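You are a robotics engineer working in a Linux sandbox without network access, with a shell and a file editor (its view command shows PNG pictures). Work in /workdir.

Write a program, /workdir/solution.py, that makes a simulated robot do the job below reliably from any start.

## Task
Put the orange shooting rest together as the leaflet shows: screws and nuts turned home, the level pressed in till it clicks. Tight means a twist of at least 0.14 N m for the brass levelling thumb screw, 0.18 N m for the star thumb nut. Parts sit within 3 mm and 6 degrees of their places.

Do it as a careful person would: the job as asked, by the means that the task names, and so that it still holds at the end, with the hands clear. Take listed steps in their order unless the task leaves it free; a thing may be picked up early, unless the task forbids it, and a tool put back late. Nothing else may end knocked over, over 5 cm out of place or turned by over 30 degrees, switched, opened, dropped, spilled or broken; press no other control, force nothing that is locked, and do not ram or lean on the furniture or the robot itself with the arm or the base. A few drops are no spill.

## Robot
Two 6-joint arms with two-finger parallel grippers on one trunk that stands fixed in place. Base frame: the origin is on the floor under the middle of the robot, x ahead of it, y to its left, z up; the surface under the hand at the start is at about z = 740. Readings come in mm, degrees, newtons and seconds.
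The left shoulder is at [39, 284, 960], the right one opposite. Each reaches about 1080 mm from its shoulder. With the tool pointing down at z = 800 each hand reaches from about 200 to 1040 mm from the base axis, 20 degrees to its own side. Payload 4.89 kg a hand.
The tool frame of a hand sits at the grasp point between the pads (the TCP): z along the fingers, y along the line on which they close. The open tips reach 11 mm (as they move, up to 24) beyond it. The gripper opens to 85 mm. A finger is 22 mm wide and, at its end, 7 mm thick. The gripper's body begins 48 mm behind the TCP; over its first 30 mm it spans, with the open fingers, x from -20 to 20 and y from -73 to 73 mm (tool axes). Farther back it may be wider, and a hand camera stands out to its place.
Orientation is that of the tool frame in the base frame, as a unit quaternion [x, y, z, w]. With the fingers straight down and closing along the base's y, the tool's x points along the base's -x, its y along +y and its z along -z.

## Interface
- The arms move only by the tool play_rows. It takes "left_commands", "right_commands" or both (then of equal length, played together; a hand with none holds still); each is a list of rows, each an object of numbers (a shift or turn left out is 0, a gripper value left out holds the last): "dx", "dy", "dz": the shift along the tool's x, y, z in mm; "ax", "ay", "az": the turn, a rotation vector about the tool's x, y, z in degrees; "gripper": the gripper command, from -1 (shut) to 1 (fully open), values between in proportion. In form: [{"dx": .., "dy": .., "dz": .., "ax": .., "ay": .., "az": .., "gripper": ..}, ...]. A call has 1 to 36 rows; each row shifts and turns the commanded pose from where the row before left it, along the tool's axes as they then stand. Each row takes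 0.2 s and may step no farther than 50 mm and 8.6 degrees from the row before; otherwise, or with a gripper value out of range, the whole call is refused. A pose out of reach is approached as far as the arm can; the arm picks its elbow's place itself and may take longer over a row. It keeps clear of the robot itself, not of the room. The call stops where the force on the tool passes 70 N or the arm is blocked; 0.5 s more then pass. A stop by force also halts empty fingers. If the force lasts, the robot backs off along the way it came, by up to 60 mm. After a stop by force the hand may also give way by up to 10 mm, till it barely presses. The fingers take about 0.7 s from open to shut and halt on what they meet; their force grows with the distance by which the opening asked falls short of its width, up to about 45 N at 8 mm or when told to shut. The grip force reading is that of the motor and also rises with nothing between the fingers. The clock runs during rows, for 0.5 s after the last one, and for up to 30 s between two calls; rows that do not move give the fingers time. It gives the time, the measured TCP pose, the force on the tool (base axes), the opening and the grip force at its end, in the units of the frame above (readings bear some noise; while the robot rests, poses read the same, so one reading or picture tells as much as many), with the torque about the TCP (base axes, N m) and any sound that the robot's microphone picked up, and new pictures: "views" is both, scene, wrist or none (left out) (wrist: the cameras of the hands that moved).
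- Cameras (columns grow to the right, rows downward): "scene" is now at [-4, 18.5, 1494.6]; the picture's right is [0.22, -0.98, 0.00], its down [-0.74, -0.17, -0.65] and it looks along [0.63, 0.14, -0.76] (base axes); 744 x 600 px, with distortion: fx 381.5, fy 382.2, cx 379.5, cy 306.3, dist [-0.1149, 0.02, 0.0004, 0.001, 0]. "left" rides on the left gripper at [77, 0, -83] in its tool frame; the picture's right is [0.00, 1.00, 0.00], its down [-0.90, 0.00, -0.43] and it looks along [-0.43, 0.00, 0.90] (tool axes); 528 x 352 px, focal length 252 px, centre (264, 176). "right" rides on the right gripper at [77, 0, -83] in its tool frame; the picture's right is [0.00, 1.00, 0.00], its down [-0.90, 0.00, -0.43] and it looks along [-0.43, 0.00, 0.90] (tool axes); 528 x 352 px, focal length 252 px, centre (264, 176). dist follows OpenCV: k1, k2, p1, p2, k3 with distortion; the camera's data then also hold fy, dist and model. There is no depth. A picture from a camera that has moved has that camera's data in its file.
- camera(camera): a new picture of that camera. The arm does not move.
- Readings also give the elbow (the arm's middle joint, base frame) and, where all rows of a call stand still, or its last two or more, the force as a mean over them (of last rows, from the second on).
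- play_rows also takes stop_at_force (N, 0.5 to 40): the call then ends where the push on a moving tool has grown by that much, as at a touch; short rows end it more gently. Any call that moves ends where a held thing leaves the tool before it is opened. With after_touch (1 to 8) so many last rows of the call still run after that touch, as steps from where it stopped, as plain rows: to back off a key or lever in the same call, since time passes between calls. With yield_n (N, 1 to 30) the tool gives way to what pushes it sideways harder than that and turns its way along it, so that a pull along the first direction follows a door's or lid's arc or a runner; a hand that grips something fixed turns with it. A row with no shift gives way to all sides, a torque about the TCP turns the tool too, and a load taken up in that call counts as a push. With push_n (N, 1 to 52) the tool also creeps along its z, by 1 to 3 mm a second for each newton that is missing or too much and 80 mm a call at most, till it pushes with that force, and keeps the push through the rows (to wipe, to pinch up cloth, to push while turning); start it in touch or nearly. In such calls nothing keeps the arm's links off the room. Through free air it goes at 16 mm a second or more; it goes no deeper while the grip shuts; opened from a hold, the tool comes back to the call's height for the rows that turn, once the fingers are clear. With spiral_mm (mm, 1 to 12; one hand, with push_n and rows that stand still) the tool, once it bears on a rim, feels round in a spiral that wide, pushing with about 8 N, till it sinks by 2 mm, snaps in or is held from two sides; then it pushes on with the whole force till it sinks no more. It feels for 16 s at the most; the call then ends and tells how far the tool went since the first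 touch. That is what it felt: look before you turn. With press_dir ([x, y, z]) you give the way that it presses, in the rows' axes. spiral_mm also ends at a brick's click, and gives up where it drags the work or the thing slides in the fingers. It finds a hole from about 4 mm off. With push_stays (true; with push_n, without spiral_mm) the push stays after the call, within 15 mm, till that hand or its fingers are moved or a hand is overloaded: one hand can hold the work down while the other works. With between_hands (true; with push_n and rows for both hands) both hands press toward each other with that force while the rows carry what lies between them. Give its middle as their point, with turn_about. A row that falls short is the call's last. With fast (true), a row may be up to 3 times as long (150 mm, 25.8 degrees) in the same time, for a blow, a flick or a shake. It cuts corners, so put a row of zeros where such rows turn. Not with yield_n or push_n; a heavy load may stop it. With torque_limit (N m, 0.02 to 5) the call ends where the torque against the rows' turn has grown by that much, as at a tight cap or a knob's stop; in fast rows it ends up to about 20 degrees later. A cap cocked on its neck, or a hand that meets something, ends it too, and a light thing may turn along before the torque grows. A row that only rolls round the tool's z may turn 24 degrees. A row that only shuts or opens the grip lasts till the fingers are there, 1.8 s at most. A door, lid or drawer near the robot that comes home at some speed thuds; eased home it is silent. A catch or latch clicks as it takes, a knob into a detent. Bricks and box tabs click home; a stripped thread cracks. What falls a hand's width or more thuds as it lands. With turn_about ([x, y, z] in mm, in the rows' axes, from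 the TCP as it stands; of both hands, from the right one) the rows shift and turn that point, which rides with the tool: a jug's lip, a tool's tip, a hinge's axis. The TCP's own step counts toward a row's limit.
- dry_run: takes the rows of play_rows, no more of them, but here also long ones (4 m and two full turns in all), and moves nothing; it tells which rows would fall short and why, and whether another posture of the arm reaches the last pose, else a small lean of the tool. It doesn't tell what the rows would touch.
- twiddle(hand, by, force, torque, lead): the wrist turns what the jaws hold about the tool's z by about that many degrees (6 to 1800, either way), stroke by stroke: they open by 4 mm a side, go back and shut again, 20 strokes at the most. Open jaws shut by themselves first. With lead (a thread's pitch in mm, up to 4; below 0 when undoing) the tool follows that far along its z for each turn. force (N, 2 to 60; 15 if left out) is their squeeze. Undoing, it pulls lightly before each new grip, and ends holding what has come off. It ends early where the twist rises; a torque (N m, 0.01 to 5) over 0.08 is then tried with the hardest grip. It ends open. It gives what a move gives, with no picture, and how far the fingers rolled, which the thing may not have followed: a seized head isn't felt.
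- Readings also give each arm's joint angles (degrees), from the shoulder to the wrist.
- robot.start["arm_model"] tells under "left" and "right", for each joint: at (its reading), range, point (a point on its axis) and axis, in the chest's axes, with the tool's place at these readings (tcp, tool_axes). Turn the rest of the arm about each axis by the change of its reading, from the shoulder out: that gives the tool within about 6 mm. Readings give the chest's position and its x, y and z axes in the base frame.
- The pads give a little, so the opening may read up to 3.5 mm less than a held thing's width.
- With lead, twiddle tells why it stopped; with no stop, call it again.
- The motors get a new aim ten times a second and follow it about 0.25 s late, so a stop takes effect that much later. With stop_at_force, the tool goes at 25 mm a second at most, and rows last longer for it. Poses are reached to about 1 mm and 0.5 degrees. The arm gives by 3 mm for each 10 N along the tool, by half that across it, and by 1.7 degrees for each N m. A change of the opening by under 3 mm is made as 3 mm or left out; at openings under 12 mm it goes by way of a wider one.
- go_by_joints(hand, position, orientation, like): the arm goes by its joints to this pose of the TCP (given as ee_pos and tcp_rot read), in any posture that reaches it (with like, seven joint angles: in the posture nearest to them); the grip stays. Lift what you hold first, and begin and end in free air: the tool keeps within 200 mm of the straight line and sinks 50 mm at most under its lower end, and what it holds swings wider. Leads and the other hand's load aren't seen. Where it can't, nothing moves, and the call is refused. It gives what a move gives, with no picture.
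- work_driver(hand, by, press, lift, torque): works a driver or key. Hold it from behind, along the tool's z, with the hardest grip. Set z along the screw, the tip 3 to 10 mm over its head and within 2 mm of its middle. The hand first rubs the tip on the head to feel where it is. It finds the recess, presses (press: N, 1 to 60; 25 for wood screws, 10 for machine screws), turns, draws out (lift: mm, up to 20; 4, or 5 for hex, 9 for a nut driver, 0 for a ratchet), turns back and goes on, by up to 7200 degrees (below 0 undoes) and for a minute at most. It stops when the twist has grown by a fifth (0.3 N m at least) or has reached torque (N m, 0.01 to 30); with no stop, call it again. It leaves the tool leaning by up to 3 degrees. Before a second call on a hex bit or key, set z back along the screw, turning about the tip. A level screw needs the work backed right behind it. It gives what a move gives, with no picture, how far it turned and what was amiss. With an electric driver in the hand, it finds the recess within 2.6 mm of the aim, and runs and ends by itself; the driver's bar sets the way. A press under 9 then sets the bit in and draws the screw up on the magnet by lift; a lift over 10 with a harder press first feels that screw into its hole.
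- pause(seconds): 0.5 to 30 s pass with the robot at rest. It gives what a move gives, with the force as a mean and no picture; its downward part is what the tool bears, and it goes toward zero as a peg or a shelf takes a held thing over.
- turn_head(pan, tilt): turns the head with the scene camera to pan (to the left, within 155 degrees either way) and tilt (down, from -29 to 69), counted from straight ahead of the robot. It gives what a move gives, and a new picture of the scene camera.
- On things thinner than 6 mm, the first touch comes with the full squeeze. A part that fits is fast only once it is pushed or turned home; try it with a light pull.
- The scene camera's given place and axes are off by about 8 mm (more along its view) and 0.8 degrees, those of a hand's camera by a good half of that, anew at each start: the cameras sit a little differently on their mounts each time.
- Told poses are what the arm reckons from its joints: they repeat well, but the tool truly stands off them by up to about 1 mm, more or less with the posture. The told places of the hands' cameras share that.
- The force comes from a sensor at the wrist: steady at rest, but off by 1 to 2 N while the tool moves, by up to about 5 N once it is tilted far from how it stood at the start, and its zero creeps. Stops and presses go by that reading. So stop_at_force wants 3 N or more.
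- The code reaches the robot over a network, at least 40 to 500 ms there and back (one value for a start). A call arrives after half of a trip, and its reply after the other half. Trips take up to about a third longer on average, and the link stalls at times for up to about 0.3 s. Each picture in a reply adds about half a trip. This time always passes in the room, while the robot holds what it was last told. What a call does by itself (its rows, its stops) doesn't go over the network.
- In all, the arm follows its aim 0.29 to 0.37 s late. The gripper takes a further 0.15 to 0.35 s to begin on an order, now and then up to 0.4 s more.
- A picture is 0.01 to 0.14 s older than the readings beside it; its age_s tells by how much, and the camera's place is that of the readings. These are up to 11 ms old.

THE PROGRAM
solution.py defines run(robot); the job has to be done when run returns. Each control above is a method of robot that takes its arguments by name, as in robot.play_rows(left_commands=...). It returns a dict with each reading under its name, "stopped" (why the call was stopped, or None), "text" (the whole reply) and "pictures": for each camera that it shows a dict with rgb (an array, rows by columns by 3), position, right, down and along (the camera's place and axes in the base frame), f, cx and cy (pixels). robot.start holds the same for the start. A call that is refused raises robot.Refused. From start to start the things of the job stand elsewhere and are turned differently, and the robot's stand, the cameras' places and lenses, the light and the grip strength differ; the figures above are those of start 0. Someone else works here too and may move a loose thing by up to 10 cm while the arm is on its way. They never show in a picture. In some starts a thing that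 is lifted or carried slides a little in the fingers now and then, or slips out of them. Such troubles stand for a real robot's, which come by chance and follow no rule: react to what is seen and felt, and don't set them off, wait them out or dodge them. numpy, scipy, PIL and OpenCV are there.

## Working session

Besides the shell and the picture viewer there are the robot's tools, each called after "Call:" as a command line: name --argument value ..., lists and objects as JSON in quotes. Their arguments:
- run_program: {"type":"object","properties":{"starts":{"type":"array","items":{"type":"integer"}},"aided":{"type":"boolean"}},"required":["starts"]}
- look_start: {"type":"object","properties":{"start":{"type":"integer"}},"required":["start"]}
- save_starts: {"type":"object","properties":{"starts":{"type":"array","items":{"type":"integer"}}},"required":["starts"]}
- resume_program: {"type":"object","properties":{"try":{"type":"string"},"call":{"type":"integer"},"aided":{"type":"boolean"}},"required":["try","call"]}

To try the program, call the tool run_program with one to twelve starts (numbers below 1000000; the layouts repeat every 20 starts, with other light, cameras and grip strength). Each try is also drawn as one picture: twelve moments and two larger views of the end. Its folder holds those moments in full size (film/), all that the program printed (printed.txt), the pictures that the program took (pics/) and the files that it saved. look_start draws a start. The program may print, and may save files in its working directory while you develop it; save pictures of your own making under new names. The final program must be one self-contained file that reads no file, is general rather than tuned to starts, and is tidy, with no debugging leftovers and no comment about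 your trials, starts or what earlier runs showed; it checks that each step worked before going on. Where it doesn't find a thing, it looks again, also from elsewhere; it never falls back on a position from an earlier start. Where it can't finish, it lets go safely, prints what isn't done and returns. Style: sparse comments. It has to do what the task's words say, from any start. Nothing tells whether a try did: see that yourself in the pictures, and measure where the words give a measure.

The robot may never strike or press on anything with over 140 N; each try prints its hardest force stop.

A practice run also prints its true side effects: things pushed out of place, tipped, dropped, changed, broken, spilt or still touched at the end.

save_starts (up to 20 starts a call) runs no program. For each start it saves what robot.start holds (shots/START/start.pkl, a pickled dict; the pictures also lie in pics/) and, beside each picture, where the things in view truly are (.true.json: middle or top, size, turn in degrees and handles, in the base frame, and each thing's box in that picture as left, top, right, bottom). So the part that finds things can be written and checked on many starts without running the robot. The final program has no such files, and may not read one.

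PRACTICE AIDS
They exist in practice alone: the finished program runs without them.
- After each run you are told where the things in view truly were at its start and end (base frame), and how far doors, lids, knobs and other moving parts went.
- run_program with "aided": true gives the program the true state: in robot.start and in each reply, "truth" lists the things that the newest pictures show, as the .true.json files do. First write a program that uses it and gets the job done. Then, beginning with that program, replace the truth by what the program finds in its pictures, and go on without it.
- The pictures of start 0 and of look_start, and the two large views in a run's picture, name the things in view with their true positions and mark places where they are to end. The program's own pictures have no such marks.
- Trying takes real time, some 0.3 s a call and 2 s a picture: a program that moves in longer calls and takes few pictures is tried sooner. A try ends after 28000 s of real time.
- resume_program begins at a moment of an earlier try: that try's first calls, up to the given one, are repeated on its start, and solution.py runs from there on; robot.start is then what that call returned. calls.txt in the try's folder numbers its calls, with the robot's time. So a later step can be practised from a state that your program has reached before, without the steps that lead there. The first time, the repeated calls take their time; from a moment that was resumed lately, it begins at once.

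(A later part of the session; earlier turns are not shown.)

```bash
cd /workdir; cat runs/014*/log.txt | cut -c1-260 | head -230
```

```text
315 1121 restored /workdir/runs/013_start1/ck/0315.pkl 0.7435164807134579
315 1121 === checkpoint step 3 call 315 pics 0 cpu 1
319 1128   study level kept 359 0.75 [-219.1  186.4  -12.1] tilt 1 yaw -0 | anew 356 0.74 [-219.1  186.3  -12.1] tilt 1 yaw -53 true d[-0.8 -0.1  0.6] tilt 0/1 yaw 158
319 1128 MOVE level left w 22 lean 15 tilt 15>15 from [-219.1  186.4  -12.1] tilt 1 yaw 0 to [-75.  -0.  36.] tilt 0 yaw 0 
322 1134 reach level q 0.91 [-0.1  0.1  0. ] true d[-1.   0.1  0.6] tilt 0/1 yaw 158
327 1144    . play l 1  [410.1 205.6 772.6] F [ 0.3 -0.1  0.6] gap 21.7 
330 1148 still level q 0.73 [-0.3 -0.1 -0.1] [0.1 0.6 0. ] true d[-0.4  0.3 -0.2] tilt 1/1 yaw 128
330 1148 slid level q 0.76 [-0.4 -0.1  0.2] [0.7 2.5 0.2] true d[-0.5  0.3 -0.5] tilt 1/3 yaw 128
330 1148 guide [-3.3  0.6 -0.5] [-0.   0.  -0.3]
334 1155    . play l 25 {'stop_at_force': 4.0} [550.5  18.2 821.9] F [ 0.  -0.5  1.4] gap 21.7 STOP14 touch
334 1155 height 1.6 2.5 7.5
335 1158    . play l 10 {'push_n': 35, 'press_dir': [-0.25, -0.01, 0.97]} [551.   18.  818.5] F [-6.6  5.2 35.7] gap 21.7 heard: snap
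345 1171   study level kept 375 0.74 [-78.2   0.9  36.1] tilt 0 yaw -0 | anew 372 0.74 [-78.4   1.   36.3] tilt 1 yaw -61 true d[ 0.1  0.6 -0.2] tilt 0/0 yaw 133
345 1171 guide [0.3 0.4 0.3] [-0.   0.  -0.1]
345 1171 SEATED level [-78.2   0.9  36.1] tilt 0 yaw 0 misfit 0.4 0.4 [-0.2 -0.   0.3] true d[ 0.1  0.6 -0.2] tilt 0/0 yaw 133
345 1171 === checkpoint step 4 call 345 pics 6 cpu 3
349 1176   study ring kept 943 0.84 [-44.8 215.2  10.4] tilt 1 yaw -0 | anew 940 0.84 [-44.8 215.2  10.4] tilt 1 yaw -26 true d[-0.3 -0.   0.4] tilt 0/1 yaw -90
349 1176 MOVE ring left w 54 lean 0 tilt 1>0 from [-44.8 215.2  10.4] tilt 1 yaw 0 to [-3.1  0.4 55.8] tilt 0 yaw -0 
352 1180 reach ring q 0.86 [-0.  -0.1 -0. ] true d[-0.3 -0.2  0.4] tilt 0/1 yaw -90
359 1192    . play l 1  [580.9 232.1 791.6] F [-1.6  4.6  6.1] gap 0.0 STOP1 the held thing left the tool
361 1196 TROUBLE the fingers missed the ring
366 1201   study ring kept 325 0.30 [-44.8 216.   15.2] tilt 1 yaw 0 | anew 859 0.79 [-44.6 216.2  10.3] tilt 1 yaw -70 true d[-0.4 -0.3  5.2] tilt 0/1 yaw -88
366 1201 MOVE ring left w 54 lean 0 tilt 1>0 from [-44.6 216.2  10.3] tilt 1 yaw 0 to [-3.1  0.4 55.8] tilt 0 yaw -0 
369 1207 reach ring q 0.82 [ 0.1 -0.  -0.1] true d[-0.1 -0.2  0.3] tilt 0/1 yaw -88
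376 1219    . play l 1  [580.9 235.3 792. ] F [0.  0.9 0.3] gap 4.9 stops so far: 1, the hardest at 70 N | STOP1 the force on the tool passed its limit at 70 N (the readings are from after the stop)
377 1220    . play l 1  [581.  234.8 791.8] F [-0.3  0.4  0. ] gap 66.9 stops so far: 1, the hardest at 70 N
378 1222    . play l 6  [581.7 234.8 837. ] F [-0.3  0.7  0.1] gap 66.9 stops so far: 1, the hardest at 70 N
378 1222 TROUBLE the fingers missed the ring
379 1223    . play l 2  [595.5 223.1 833.9] F [-0.1  0.6 -0.6] gap 66.9 stops so far: 1, the hardest at 70 N
380 1225    . play l 1  [595.3 222.9 833.9] F [ 0.   0.4 -0.3] gap 84.7 stops so far: 1, the hardest at 70 N
382 1228    . play l 9  [570.4 231.4 836.3] F [ 0.2  0.  -3.1] gap 84.7 stops so far: 1, the hardest at 70 N
383 1228   study ring kept 168 0.15 [-45.1 217.4  17.1] tilt 2 yaw 0 | anew 885 0.81 [-44.3 216.8   9.6] tilt 0 yaw 168 true d[-0.7  0.1  7.2] tilt 0/2 yaw -86
383 1228 MOVE ring left w 54 lean 0 tilt 0>0 from [-44.3 216.8   9.6] tilt 0 yaw 0 to [-3.1  0.4 55.8] tilt 0 yaw -0 
384 1230    . play l 1  [570.3 231.3 836. ] F [ 0.  -0.2 -2.8] gap 66.9 stops so far: 1, the hardest at 70 N
385 1232    . play l 5  [580.8 235.8 828.2] F [-0.3  0.6 -0.3] gap 66.9 stops so far: 1, the hardest at 70 N
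386 1232 reach ring q 0.80 [-0.6  0.1  0.2] true d[-0.4 -0.4 -0.1] tilt 0/0 yaw -86
387 1233    . play l 1  [581.  236.7 822.6] F [ 0.3  0.  -0.2] gap 66.9 stops so far: 1, the hardest at 70 N
388 1234    . play l 1  [580.9 236.7 822.7] F [ 0.3  0.  -0.3] gap 66.9 stops so far: 1, the hardest at 70 N
389 1235    . play l 1  [579.8 236.5 823. ] F [-0.2  0.1 -0.4] gap 66.9 stops so far: 1, the hardest at 70 N
391 1240    . play l 1  [579.9 236.6 783.3] F [0.  0.5 0. ] gap 66.9 stops so far: 1, the hardest at 70 N
392 1242    . play l 1  [580.  236.6 783.3] F [0.2 0.7 0.1] gap 56.6 stops so far: 1, the hardest at 70 N
393 1244    . play l 1  [580.1 236.4 783.8] F [0.4 0.2 2.8] gap 53.6 stops so far: 1, the hardest at 70 N
395 1250    . play l 12  [621.7  19.9 852.8] F [-0.3  0.   0. ] gap 53.6 stops so far: 1, the hardest at 70 N
396 1250 still ring q 0.74 [-0.1  0.1  0.2] [0.2 0.2 0. ] true d[-0.3 -0.4  0.1] tilt 0/0 yaw -147
396 1250 slid ring q 0.75 [-0.6  0.1  0.9] [ 0.3 -0.4 -0.1] true d[ 0.1 -0.6 -0.6] tilt 0/0 yaw -147
396 1250 guide [-0.5  0.1 -0.2] [-0. -0.  0.]
397 1251    . play l 1  [620.8  20.6 847.6] F [-0.4  0.4 -0.2] gap 53.6 stops so far: 1, the hardest at 70 N
398 1252    . play l 1  [620.7  20.5 847.7] F [-0.3  0.6 -0.2] gap 53.6 stops so far: 1, the hardest at 70 N
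399 1253    . play l 1  [621.   20.2 848.4] F [-0.6  0.4 -0.5] gap 53.6 stops so far: 1, the hardest at 70 N
400 1258    . play l 32 {'stop_at_force': 4.0} [621.5  20.3 830.2] F [0.2 0.4 0.7] gap 53.6 stops so far: 1, the hardest at 70 N | STOP23 touch
400 1258 height 0.8 1 16
401 1259    . play l 1  [621.4  20.3 830.2] F [ 0.1 -0.1  0.6] gap 66.9 stops so far: 1, the hardest at 70 N
402 1261    . play l 6  [621.   20.3 875.2] F [-0.3  0.1 -0.5] gap 66.9 stops so far: 1, the hardest at 70 N
403 1262    . play l 2  [636.1   8.2 871.6] F [-0.3  0.4 -0.3] gap 66.9 stops so far: 1, the hardest at 70 N
404 1264    . play l 1  [635.9   8.1 871.6] F [-0.7  0.2 -0.2] gap 85.1 stops so far: 1, the hardest at 70 N
406 1267    . play l 9  [611.6  16.9 873.6] F [ 0.1 -0.2 -2.2] gap 85.1 stops so far: 1, the hardest at 70 N
407 1267   study ring kept 610 0.69 [-3.3  0.  55.9] tilt 0 yaw -1 | anew 608 0.69 [-3.3 -0.  55.9] tilt 1 yaw -67 true d[-1.  -0.3 -0. ] tilt 0/0 yaw -146
408 1269    . play l 5  [ 578.2   20.4 1005.6] F [ 0.3  0.4 -0.8] gap 85.1 stops so far: 1, the hardest at 70 N
410 1271    . play l 9  [558.4 129.9 964.7] F [-1.8 -0.4  0. ] gap 85.1 stops so far: 1, the hardest at 70 N
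412 1274    . play l 9  [ 643.3   57.7 1005.3] F [-1.2  0.3  0.3] gap 85.1 stops so far: 1, the hardest at 70 N
414 1279    . play l 16  [428.1 130.4 981.4] F [ 0.4 -0.7  0.3] gap 85.1 stops so far: 1, the hardest at 70 N
416 1281    . play l 7  [427.5 370.8 981.1] F [ 0.2 -0.3  0.9] gap 85.1 stops so far: 1, the hardest at 70 N
418 1283    . play l 6  [648.2 358.3 981. ] F [0.  0.  0.6] gap 85.1 stops so far: 1, the hardest at 70 N
420 1285    . play l 6  [627.5 158.2 981.4] F [ 0.7 -0.1  0.5] gap 85.1 stops so far: 1, the hardest at 70 N
422 1289    . play l 13  [666.7 212.6 981.7] F [-0.6 -0.5  1.4] gap 85.1 stops so far: 1, the hardest at 70 N
424 1293    . play l 17  [ 414.2  693.  1070.1] F [-0.4 -0.2 -0.6] gap 85.1 stops so far: 1, the hardest at 70 N
425 1297    . play r 18  [427.6 -89.7 983.1] F [ 1.1 -1.4 -1.7] gap 42.9 stops so far: 1, the hardest at 70 N
426 1299    . play r 1  [427.7 -89.9 983.1] F [ 1.3 -1.6 -1.6] gap 85.1 stops so far: 1, the hardest at 70 N
428 1301    . play r 7  [ 427.1 -331.3  981.8] F [ 1.6 -0.6 -0.8] gap 85.1 stops so far: 1, the hardest at 70 N
430 1304    . play r 6  [ 648.2 -318.7  982. ] F [ 1.4 -1.  -1.7] gap 85.1 stops so far: 1, the hardest at 70 N
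432 1306    . play r 6  [ 626.6 -117.7  981.7] F [ 1.5  0.2 -0.7] gap 85.1 stops so far: 1, the hardest at 70 N
434 1309    . play r 13  [ 665.9 -173.5  982.1] F [ 1.8 -0.8 -1.6] gap 85.1 stops so far: 1, the hardest at 70 N
436 1315    . play r 19  [ 414.8 -692.8 1070.6] F [ 0.6 -1.4 -0.9] gap 85.1 stops so far: 1, the hardest at 70 N
437 1319    . play l 18  [414.6  74.5 974.4] F [-0.2 -0.5  0. ] gap 85.1 stops so far: 1, the hardest at 70 N
439 1322    . play l 7  [434.7 315.  974.5] F [ 0.4  0.8 -0.3] gap 85.1 stops so far: 1, the hardest at 70 N
441 1324    . play l 6  [617.  310.8 973.6] F [-0.1  0.8 -0.5] gap 85.1 stops so far: 1, the hardest at 70 N
443 1326    . play l 5  [581.6 123.4 974.3] F [ 0.  -0.3 -0.4] gap 85.1 stops so far: 1, the hardest at 70 N
445 1329    . play l 10  [693.2 161.1 974.1] F [0.2 1.  0. ] gap 85.1 stops so far: 1, the hardest at 70 N
447 1334    . play l 20  [ 415.9  693.4 1070.1] F [ 0.3  0.4 -0.1] gap 85.1 stops so far: 1, the hardest at 70 N
448 1338    . play r 20  [413.8 -34.7 974.1] F [ 0.4 -1.2  0. ] gap 85.1 stops so far: 1, the hardest at 70 N
450 1341    . play r 7  [ 433.7 -275.   974. ] F [ 1.3 -0.5 -0.8] gap 85.1 stops so far: 1, the hardest at 70 N
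452 1343    . play r 8  [ 601.5 -284.5  973.8] F [ 1.3 -0.4 -1.1] gap 85.1 stops so far: 1, the hardest at 70 N
454 1345    . play r 5  [ 570.9 -100.5  974.6] F [ 1.4 -0.6 -0.9] gap 85.1 stops so far: 1, the hardest at 70 N
456 1349    . play r 13  [ 692.5 -121.6  974.7] F [ 0.9 -0.5 -1.2] gap 85.1 stops so far: 1, the hardest at 70 N
458 1355    . play r 22  [ 413.9 -693.2 1070.8] F [ 1.4  0.  -0.5] gap 85.1 stops so far: 1, the hardest at 70 N
459 1359    . play l 18  [287.1 372.6 898. ] F [0.1 0.  0.9] gap 85.1 stops so far: 1, the hardest at 70 N
461 1361    . play l 6  [271.5 310.3 880.9] F [ 1.6 -0.8 -0.9] gap 85.1 stops so far: 1, the hardest at 70 N
462 1361   study ring kept -321 -0.48 [-402.   375.4   -4.5] tilt 6 yaw -0 | anew -168 -0.32 [-413.3  371.5   40.9] tilt 12 yaw -151 true d[-399.3  375.2  -60.4] tilt 0/6 yaw -146
463 1367    . play l 24  [396.6 178.5 974.4] F [-0.3  0.9  0.4] gap 85.1 stops so far: 1, the hardest at 70 N
465 1370    . play l 7  [396.8 418.7 974.5] F [-0.6  0.  -0.4] gap 85.1 stops so far: 1, the hardest at 70 N
467 1372    . play l 7  [635.  414.6 973.8] F [0.  0.6 0.3] gap 85.1 stops so far: 1, the hardest at 70 N
469 1374    . play l 6  [634.4 214.5 974.1] F [-0.9  0.1 -0.1] gap 85.1 stops so far: 1, the hardest at 70 N
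471 1377    . play l 11  [611.7 229.2 974.4] F [-0.7  0.3 -0.7] gap 85.1 stops so far: 1, the hardest at 70 N
473 1381    . play l 16  [ 415.2  693.  1069.8] F [-0.2  0.4 -0.9] gap 85.1 stops so far: 1, the hardest at 70 N
474 1386    . play r 16  [ 395.9 -138.9  975. ] F [ 0.8 -1.7 -1.5] gap 85.1 stops so far: 1, the hardest at 70 N
476 1388    . play r 7  [ 380.8 -365.8  974.3] F [ 1.4 -0.6 -1.8] gap 85.1 stops so far: 1, the hardest at 70 N
478 1391    . play r 8  [ 654. -376.  974.] F [ 1.2 -0.9 -1. ] gap 85.1 stops so far: 1, the hardest at 70 N
480 1393    . play r 6  [ 633.5 -176.1  974.9] F [ 0.6 -1.9 -1.8] gap 85.1 stops so far: 1, the hardest at 70 N
482 1397    . play r 11  [ 611.1 -189.3  974.2] F [ 1.4 -1.  -0.8] gap 85.1 stops so far: 1, the hardest at 70 N
483 1397 TROUBLE the ring is nowhere to be seen
484 1403    . play r 17  [ 414.  -693.1 1070.6] F [ 0.9 -0.9 -1.3] gap 85.1 stops so far: 1, the hardest at 70 N
485 1407    . play l 16  [428.5 129.7 980.8] F [0.1 1.  0.5] gap 85.1 stops so far: 1, the hardest at 70 N
487 1409    . play l 7  [428.  370.8 980.8] F [-0.5 -0.2  1.1] gap 85.1 stops so far: 1, the hardest at 70 N
489 1411    . play l 6  [647.9 358.5 980.3] F [0.6 0.2 0.7] gap 85.1 stops so far: 1, the hardest at 70 N
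491 1413    . play l 6  [627.1 157.4 981.7] F [-0.2  0.7  0.5] gap 85.1 stops so far: 1, the hardest at 70 N
493 1417    . play l 13  [666.8 213.3 981.2] F [-0.4  0.4  0.4] gap 85.1 stops so far: 1, the hardest at 70 N
495 1421    . play l 17  [ 414.4  693.3 1069.7] F [-0.3 -0.4  0.1] gap 85.1 stops so far: 1, the hardest at 70 N
496 1425    . play r 18  [426.5 -90.6 981. ] F [ 1.7 -1.9 -1.2] gap 85.1 stops so far: 1, the hardest at 70 N
498 1428    . play r 7  [ 427.2 -331.5  981.2] F [ 1.3 -1.1 -2.2] gap 85.1 stops so far: 1, the hardest at 70 N
500 1430    . play r 6  [ 647.7 -319.3  980.6] F [ 1.4 -0.7 -1.4] gap 85.1 stops so far: 1, the hardest at 70 N
502 1432    . play r 6  [ 626.6 -118.1  980.7] F [ 0.9 -1.1 -0.7] gap 85.1 stops so far: 1, the hardest at 70 N
504 1436    . play r 13  [ 665.9 -173.1  981. ] F [ 1.  -1.1 -2. ] gap 85.1 stops so far: 1, the hardest at 70 N
506 1441    . play r 19  [ 413.9 -693.4 1071.5] F [ 0.8 -0.8 -0.8] gap 85.1 stops so far: 1, the hardest at 70 N
507 1446    . play l 18  [414.8  74.4 974.7] F [ 0.4  0.  -0.6] gap 85.1 stops so far: 1, the hardest at 70 N
509 1448    . play l 7  [434.6 315.1 973.7] F [0.4 0.  0.3] gap 85.1 stops so far: 1, the hardest at 70 N
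511 1450    . play l 5  [617.2 310.8 973.8] F [ 0.3  0.3 -0.7] gap 85.1 stops so far: 1, the hardest at 70 N
513 1452    . play l 5  [580.9 123.2 973.6] F [-0.2 -0.3 -0.4] gap 85.1 stops so far: 1, the hardest at 70 N
515 1455    . play l 10  [692.8 161.5 974.5] F [-0.1 -0.3 -0.5] gap 85.1 stops so far: 1, the hardest at 70 N
517 1460    . play l 20  [ 415.2  693.  1071.1] F [0.7 0.  0.1] gap 85.1 stops so far: 1, the hardest at 70 N
518 1464    . play r 20  [413.4 -35.1 973.8] F [ 2.  -0.3 -1.6] gap 85.1 stops so far: 1, the hardest at 70 N
520 1467    . play r 7  [ 432.8 -275.6  973.7] F [ 1.7 -0.8 -1.5] gap 85.1 stops so far: 1, the hardest at 70 N
522 1469    . play r 8  [ 601.2 -284.6  973.6] F [ 0.9 -0.3 -1.4] gap 85.1 stops so far: 1, the hardest at 70 N
524 1471    . play r 5  [ 570.7 -100.9  974.2] F [ 0.9 -0.6 -1.7] gap 85.1 stops so far: 1, the hardest at 70 N
526 1475    . play r 13  [ 691.7 -122.1  974.2] F [ 0.8 -0.6 -1.9] gap 85.1 stops so far: 1, the hardest at 70 N
528 1481    . play r 22  [ 414.  -693.3 1069.3] F [ 1.5 -1.  -2.4] gap 85.1 stops so far: 1, the hardest at 70 N
529 1485    . play l 15  [280.8 339.5 905.5] F [1.2 0.  1. ] gap 85.1 stops so far: 1, the hardest at 70 N
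531 1487    . play l 6  [326.6 383.2 888.8] F [-0.2 -0.2  2.6] gap 85.1 stops so far: 1, the hardest at 70 N
532 1487   study ring kept -294 -0.44 [-397.6  363.3    2.4] tilt 4 yaw 0 | anew -205 -0.38 [-410.5  362.9   -5.9] tilt 14 yaw -148 true d[-395.   362.9  -53.5] tilt 0/4 yaw -146
533 1494    . play l 31  [396.9 178.7 973.8] F [0.  0.4 0. ] gap 85.1 stops so far: 1, the hardest at 70 N
535 1497    . play l 7  [397.  418.7 974.4] F [0.6 0.4 0.2] gap 85.1 stops so far: 1, the hardest at 70 N
537 1499    . play l 7  [635.6 415.  974. ] F [0.3 0.9 0.3] gap 85.1 stops so far: 1, the hardest at 70 N
539 1501    . play l 6  [634.4 215.1 974.7] F [-0.2  0.6  0.4] gap 85.1 stops so far: 1, the hardest at 70 N
541 1504    . play l 11  [611.9 229.5 974. ] F [ 0.3 -0.7 -0.3] gap 85.1 stops so far: 1, the hardest at 70 N
543 1508    . play l 16  [ 415.5  692.8 1071.6] F [ 0.5 -0.2  0.1] gap 85.1 stops so far: 1, the hardest at 70 N
544 1512    . play r 16  [ 395.4 -139.4  974.7] F [ 0.8 -1.4 -1.2] gap 85.1 stops so far: 1, the hardest at 70 N
546 1515    . play r 7  [ 380.7 -366.2  973.8] F [ 1.2 -0.8 -0.9] gap 85.1 stops so far: 1, the hardest at 70 N
548 1517    . play r 8  [ 654.  -375.1  973.7] F [ 1.  -0.6 -1.2] gap 85.1 stops so far: 1, the hardest at 70 N
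550 1519    . play r 6  [ 633.7 -175.5  974.3] F [ 1.3 -1.7 -1.5] gap 85.1 stops so far: 1, the hardest at 70 N
552 1522    . play r 11  [ 611.7 -189.8  974.4] F [ 1.  -1.2 -0.8] gap 85.1 stops so far: 1, the hardest at 70 N
553 1522 TROUBLE the ring is nowhere to be seen
554 1528    . play r 17  [ 414.9 -693.3 1069.7] F [ 1.1 -0.5 -0.8] gap 85.1 stops so far: 1, the hardest at 70 N
555 1532    . play l 16  [427.6 129.6 980.4] F [0.3 0.3 1.2] gap 85.1 stops so far: 1, the hardest at 70 N
557 1534    . play l 7  [428.2 371.4 981.3] F [0.4 0.  0.7] gap 85.1 stops so far: 1, the hardest at 70 N
559 1536    . play l 6  [648.1 358.2 980.8] F [0.5 0.1 1.4] gap 85.1 stops so far: 1, the hardest at 70 N
561 1538    . play l 6  [627.4 158.1 981. ] F [0.4 0.6 0.1] gap 85.1 stops so far: 1, the hardest at 70 N
563 1542    . play l 13  [666.6 213.4 980.7] F [-0.2  0.3  0.9] gap 85.1 stops so far: 1, the hardest at 70 N
565 1546    . play l 17  [ 414.5  692.8 1070.2] F [-0.1  0.8  0.4] gap 85.1 stops so far: 1, the hardest at 70 N
566 1550    . play r 18  [426.8 -90.2 981. ] F [ 1.7 -1.  -1.7] gap 85.1 stops so far: 1, the hardest at 70 N
568 1553    . play r 7  [ 426.9 -331.5  981.2] F [ 1.7 -0.8 -0.9] gap 85.1 stops so far: 1, the hardest at 70 N
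570 1556    . play r 6  [ 646.  -319.8  981.8] F [ 1.  -0.7 -2. ] gap 85.1 stops so far: 1, the hardest at 70 N
572 1558    . play r 6  [ 625.3 -118.2  981.3] F [ 1.6 -1.5 -2.7] gap 85.1 stops so far: 1, the hardest at 70 N
574 1562    . play r 13  [ 665.9 -172.8  981. ] F [ 1.3 -2.7 -0.8] gap 85.1 stops so far: 1, the hardest at 70 N
576 1568    . play r 19  [ 414.  -693.2 1069. ] F [ 1.7 -1.5 -1.8] gap 85.1 stops so far: 1, the hardest at 70 N
577 1572    . play l 18  [414.9  74.6 974. ] F [0.5 0.4 0.6] gap 85.1 stops so far: 1, the hardest at 70 N
579 1575    . play l 7  [434.3 314.7 973.4] F [ 0.5 -0.3  0.4] gap 85.1 stops so far: 1, the hardest at 70 N
581 1577    . play l 6  [617.  310.9 973.9] F [0.2 0.4 0. ] gap 85.1 stops so far: 1, the hardest at 70 N
583 1579    . play l 5  [581.8 123.6 973.8] F [ 0.2  0.  -0.1] gap 85.1 stops so far: 1, the hardest at 70 N
585 1582    . play l 11  [693.4 161.2 974.3] F [ 0.2  0.3 -0.1] gap 85.1 stops so far: 1, the hardest at 70 N
587 1587    . play l 20  [ 414.6  692.4 1070.4] F [-0.2 -0.1  0.4] gap 85.1 stops so far: 1, the hardest at 70 N
588 1592    . play r 20  [413.6 -34.6 973.9] F [ 1.7 -0.6 -1.1] gap 85.1 stops so far: 1, the hardest at 70 N
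590 1594    . play r 7  [ 432.9 -275.   973.2] F [ 1.7 -0.6 -1.3] gap 85.1 stops so far: 1, the hardest at 70 N
592 1596    . play r 8  [ 601.2 -283.8  973.9] F [ 0.7 -1.  -1.1] gap 85.1 stops so far: 1, the hardest at 70 N
594 1598    . play r 5  [ 570.8 -100.3  974.2] F [ 1.9 -0.3 -1.6] gap 85.1 stops so far: 1, the hardest at 70 N
596 1602    . play r 13  [ 692.3 -122.1  974.3] F [ 2.1 -1.5 -1.6] gap 85.1 stops so far: 1, the hardest at 70 N
598 1608    . play r 22  [ 414.3 -692.9 1070.1] F [ 1.9 -1.9 -1.7] gap 85.1 stops so far: 1, the hardest at 70 N
599 1611    . play l 14  [267.  324.4 912. ] F [ 1.6 -0.3 -0.3] gap 85.1 stops so far: 1, the hardest at 70 N
601 1614    . play l 8  [330.2 382.8 894.2] F [ 0.8 -0.7  1.3] gap 85.1 stops so far: 1, the hardest at 70 N
602 1614   study ring kept -293 -0.46 [-390.7  363.2    9.5] tilt 5 yaw -0 | anew -1 -0.00 [-393.6  376.9   25.1] tilt 34 yaw -102 true d[-388.2  363.2  -46.5] tilt 0/5 yaw -146
603 1621    . play l 31  [396.7 178.  974.8] F [0.  0.4 0.5] gap 85.1 stops so far: 1, the hardest at 70 N
605 1623    . play l 7  [396.6 418.2 973.7] F [-0.5  0.   0.2] gap 85.1 stops so far: 1, the hardest at 70 N
607 1626    . play l 7  [635.3 415.6 973.6] F [-0.8  0.8  1.1] gap 85.1 stops so far: 1, the hardest at 70 N
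609 1628    . play l 6  [634.  215.2 973.8] F [-0.3  0.6  0.1] gap 85.1 stops so far: 1, the hardest at 70 N
611 1631    . play l 11  [612.6 228.7 973.8] F [-0.1  0.1 -0.4] gap 85.1 stops so far: 1, the hardest at 70 N
613 1635    . play l 16  [ 414.6  692.8 1069.9] F [0.6 0.1 0.4] gap 85.1 stops so far: 1, the hardest at 70 N
614 1640    . play r 16  [ 395.8 -138.4  975.1] F [ 1.1 -1.1 -2.1] gap 85.1 stops so far: 1, the hardest at 70 N
616 1642    . play r 7  [ 381.5 -365.6  973.8] F [ 1.7 -0.4 -0.9] gap 85.1 stops so far: 1, the hardest at 70 N
618 1645    . play r 8  [ 653.4 -376.9  974.6] F [ 1.1 -0.9 -1.3] gap 85.1 stops so far: 1, the hardest at 70 N
620 1648    . play r 6  [ 635.2 -176.6  974.8] F [ 2.3 -1.3 -1.3] gap 85.1 stops so far: 1, the hardest at 70 N
622 1651    . play r 11  [ 611.5 -190.   974.5] F [ 1.4 -0.4 -1.8] gap 85.1 stops so far: 1, the hardest at 70 N
623 1651 TROUBLE the ring is nowhere to be seen
624 1656    . play r 17  [ 414.  -692.4 1070.8] F [ 2.5  0.2 -1.5] gap 85.1 stops so far: 1, the hardest at 70 N
625 1660    . play l 16  [427.9 129.9 980.4] F [ 0.4 -0.2  1. ] gap 85.1 stops so far: 1, the hardest at 70 N
627 1663    . play l 7  [428.3 371.6 980. ] F [-0.5  0.2  1.6] gap 85.1 stops so far: 1, the hardest at 70 N
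629 1665    . play l 6  [648.1 358.5 979.9] F [0.6 0.7 0.6] gap 85.1 stops so far: 1, the hardest at 70 N
631 1667    . play l 6  [627.7 157.9 980.9] F [ 0.6 -0.1  1. ] gap 85.1 stops so far: 1, the hardest at 70 N
633 1670    . play l 13  [666.9 213.  981.2] F [-0.8  0.   1.1] gap 85.1 stops so far: 1, the hardest at 70 N
635 1675    . play l 17  [ 414.7  692.8 1069.9] F [ 0.  -0.7 -0.1] gap 85.1 stops so far: 1, the hardest at 70 N
636 1679    . play r 18  [428.1 -90.4 980.4] F [ 1.2 -1.8 -2.1] gap 85.1 stops so far: 1, the hardest at 70 N
638 1681    . play r 7  [ 428.  -331.6  981. ] F [ 1.7 -1.3 -1.9] gap 85.1 stops so far: 1, the hardest at 70 N
640 1684    . play r 6  [ 648.2 -319.5  980.4] F [ 0.4 -0.9 -2.6] gap 85.1 stops so far: 1, the hardest at 70 N
642 1686    . play r 6  [ 626.5 -118.6  980.8] F [ 1.2 -0.7 -0.8] gap 85.1 stops so far: 1, the hardest at 70 N
644 1689    . play r 13  [ 666.2 -173.5  981.4] F [ 1.5 -1.1 -1.9] gap 85.1 stops so far: 1, the hardest at 70 N
646 1695    . play r 19  [ 413.1 -692.8 1070. ] F [ 1.5 -1.1 -2.1] gap 85.1 stops so far: 1, the hardest at 70 N
647 1699    . play l 18  [414.6  73.9 975.2] F [-0.1 -0.5  0.1] gap 85.1 stops so far: 1, the hardest at 70 N
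649 1702    . play l 7  [434.5 314.5 974.4] F [0.  0.4 0.2] gap 85.1 stops so far: 1, the hardest at 70 N
651 1703    . play l 5  [616.5 311.5 973.9] F [0.6 0.2 0.1] gap 85.1 stops so far: 1, the hardest at 70 N
653 1705    . play l 5  [581.4 123.1 974.3] F [ 0.  -0.1 -0.7] gap 85.1 stops so far: 1, the hardest at 70 N
655 1708    . play l 11  [692.8 161.1 973.9] F [ 0.5 -0.4  0.3] gap 85.1 stops so far: 1, the hardest at 70 N
657 1713    . play l 20  [ 415.6  693.2 1070.9] F [0.7 0.  0.4] gap 85.1 stops so far: 1, the hardest at 70 N
658 1718    . play r 20  [414.6 -35.1 974.2] F [ 1.9 -0.9 -1.4] gap 85.1 stops so far: 1, the hardest at 70 N
660 1721    . play r 7  [ 433.8 -274.5  973.6] F [ 0.8 -0.4 -0.7] gap 85.1 stops so far: 1, the hardest at 70 N
662 1724    . play r 8  [ 601.4 -284.2  973.8] F [ 1.4  0.3 -1.7] gap 85.1 stops so far: 1, the hardest at 70 N
664 1726    . play r 5  [ 571.7 -100.5  975. ] F [ 1.3 -1.1 -0.7] gap 85.1 stops so far: 1, the hardest at 70 N
666 1729    . play r 13  [ 692.3 -121.3  974.6] F [ 1.2 -0.5 -1.7] gap 85.1 stops so far: 1, the hardest at 70 N
668 1736    . play r 22  [ 413.8 -692.6 1070.8] F [ 0.9 -0.6 -1.4] gap 85.1 stops so far: 1, the hardest at 70 N
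669 1739    . play l 15  [395.8 178.6 974.2] F [-0.4  0.2  0.3] gap 85.1 stops so far: 1, the hardest at 70 N
671 1742    . play l 7  [396.3 418.4 974.4] F [-0.3 -0.5  0. ] gap 85.1 stops so far: 1, the hardest at 70 N
673 1744    . play l 7  [635.2 415.1 974.1] F [-0.5  0.5  0.8] gap 85.1 stops so far: 1, the hardest at 70 N
675 1746    . play l 6  [633.8 215.2 974.6] F [ 0.3 -0.8  0.4] gap 85.1 stops so far: 1, the hardest at 70 N
677 1749    . play l 11  [611.8 229.4 974.5] F [-0.4 -0.5  0.6] gap 85.1 stops so far: 1, the hardest at 70 N
679 1753    . play l 16  [ 414.8  693.2 1070.8] F [ 0.4 -0.3 -0.6] gap 85.1 stops so far: 1, the hardest at 70 N
680 1757    . play r 16  [ 396.1 -138.6  975.1] F [ 1.5 -1.4 -1.3] gap 85.1 stops so far: 1, the hardest at 70 N
682 1760    . play r 7  [ 380.4 -365.7  974.3] F [ 1.3 -1.  -1.1] gap 85.1 stops so far: 1, the hardest at 70 N
684 1763    . play r 8  [ 653.4 -376.7  974.3] F [ 1.1 -0.9 -1.6] gap 85.1 stops so far: 1, the hardest at 70 N
686 1765    . play r 6  [ 633.6 -175.8  973.7] F [ 1.9 -1.  -1.1] gap 85.1 stops so far: 1, the hardest at 70 N
688 1768    . play r 11  [ 611.3 -189.6  973.9] F [ 1.2 -0.9 -1.2] gap 85.1 stops so far: 1, the hardest at 70 N
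689 1768 TROUBLE the ring is nowhere to be seen
690 1774    . play r 17  [ 414.8 -693.3 1070.2] F [ 1.1 -0.8 -1.4] gap 85.1 stops so far: 1, the hardest at 70 N
691 1778    . play l 16  [427.4 129.7 980.6] F [0.6 0.1 0.7] gap 85.1 stops so far: 1, the hardest at 70 N
693 1781    . play l 7  [427.8 371.5 980.6] F [0.8 0.1 1.2] gap 85.1 stops so far: 1, the hardest at 70 N
695 1783    . play l 6  [648.8 357.6 981.2] F [ 0.2 -0.3  1.3] gap 85.1 stops so far: 1, the hardest at 70 N
697 1785    . play l 6  [627.3 157.1 980.7] F [ 0.2 -0.3  0.8] gap 85.1 stops so far: 1, the hardest at 70 N
699 1788    . play l 13  [666.6 212.1 981.5] F [-1.5  0.1  1. ] gap 85.1 stops so far: 1, the hardest at 70 N
701 1793    . play l 17  [ 414.9  693.3 1069.8] F [ 0.6  0.4 -0.1] gap 85.1 stops so far: 1, the hardest at 70 N
702 1797    . play r 18  [428.3 -90.3 980.1] F [ 1.5 -0.8 -2.3] gap 85.1 stops so far: 1, the hardest at 70 N
704 1800    . play r 7  [ 427.  -331.6  980.6] F [ 0.6 -1.3 -1.7] gap 85.1 stops so far: 1, the hardest at 70 N
706 1802    . play r 6  [ 646.9 -320.2  980.7] F [ 1.7 -1.1 -1.9] gap 85.1 stops so far: 1, the hardest at 70 N
708 1805    . play r 6  [ 626.6 -119.   981.4] F [ 1.7 -0.8 -1.8] gap 85.1 stops so far: 1, the hardest at 70 N
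710 1809    . play r 13  [ 665.8 -173.5  980.9] F [ 1.1 -0.7 -1.4] gap 85.1 stops so far: 1, the hardest at 70 N
712 1815    . play r 19  [ 414.1 -692.4 1069.7] F [ 0.9 -0.8 -1.5] gap 85.1 stops so far: 1, the hardest at 70 N
```

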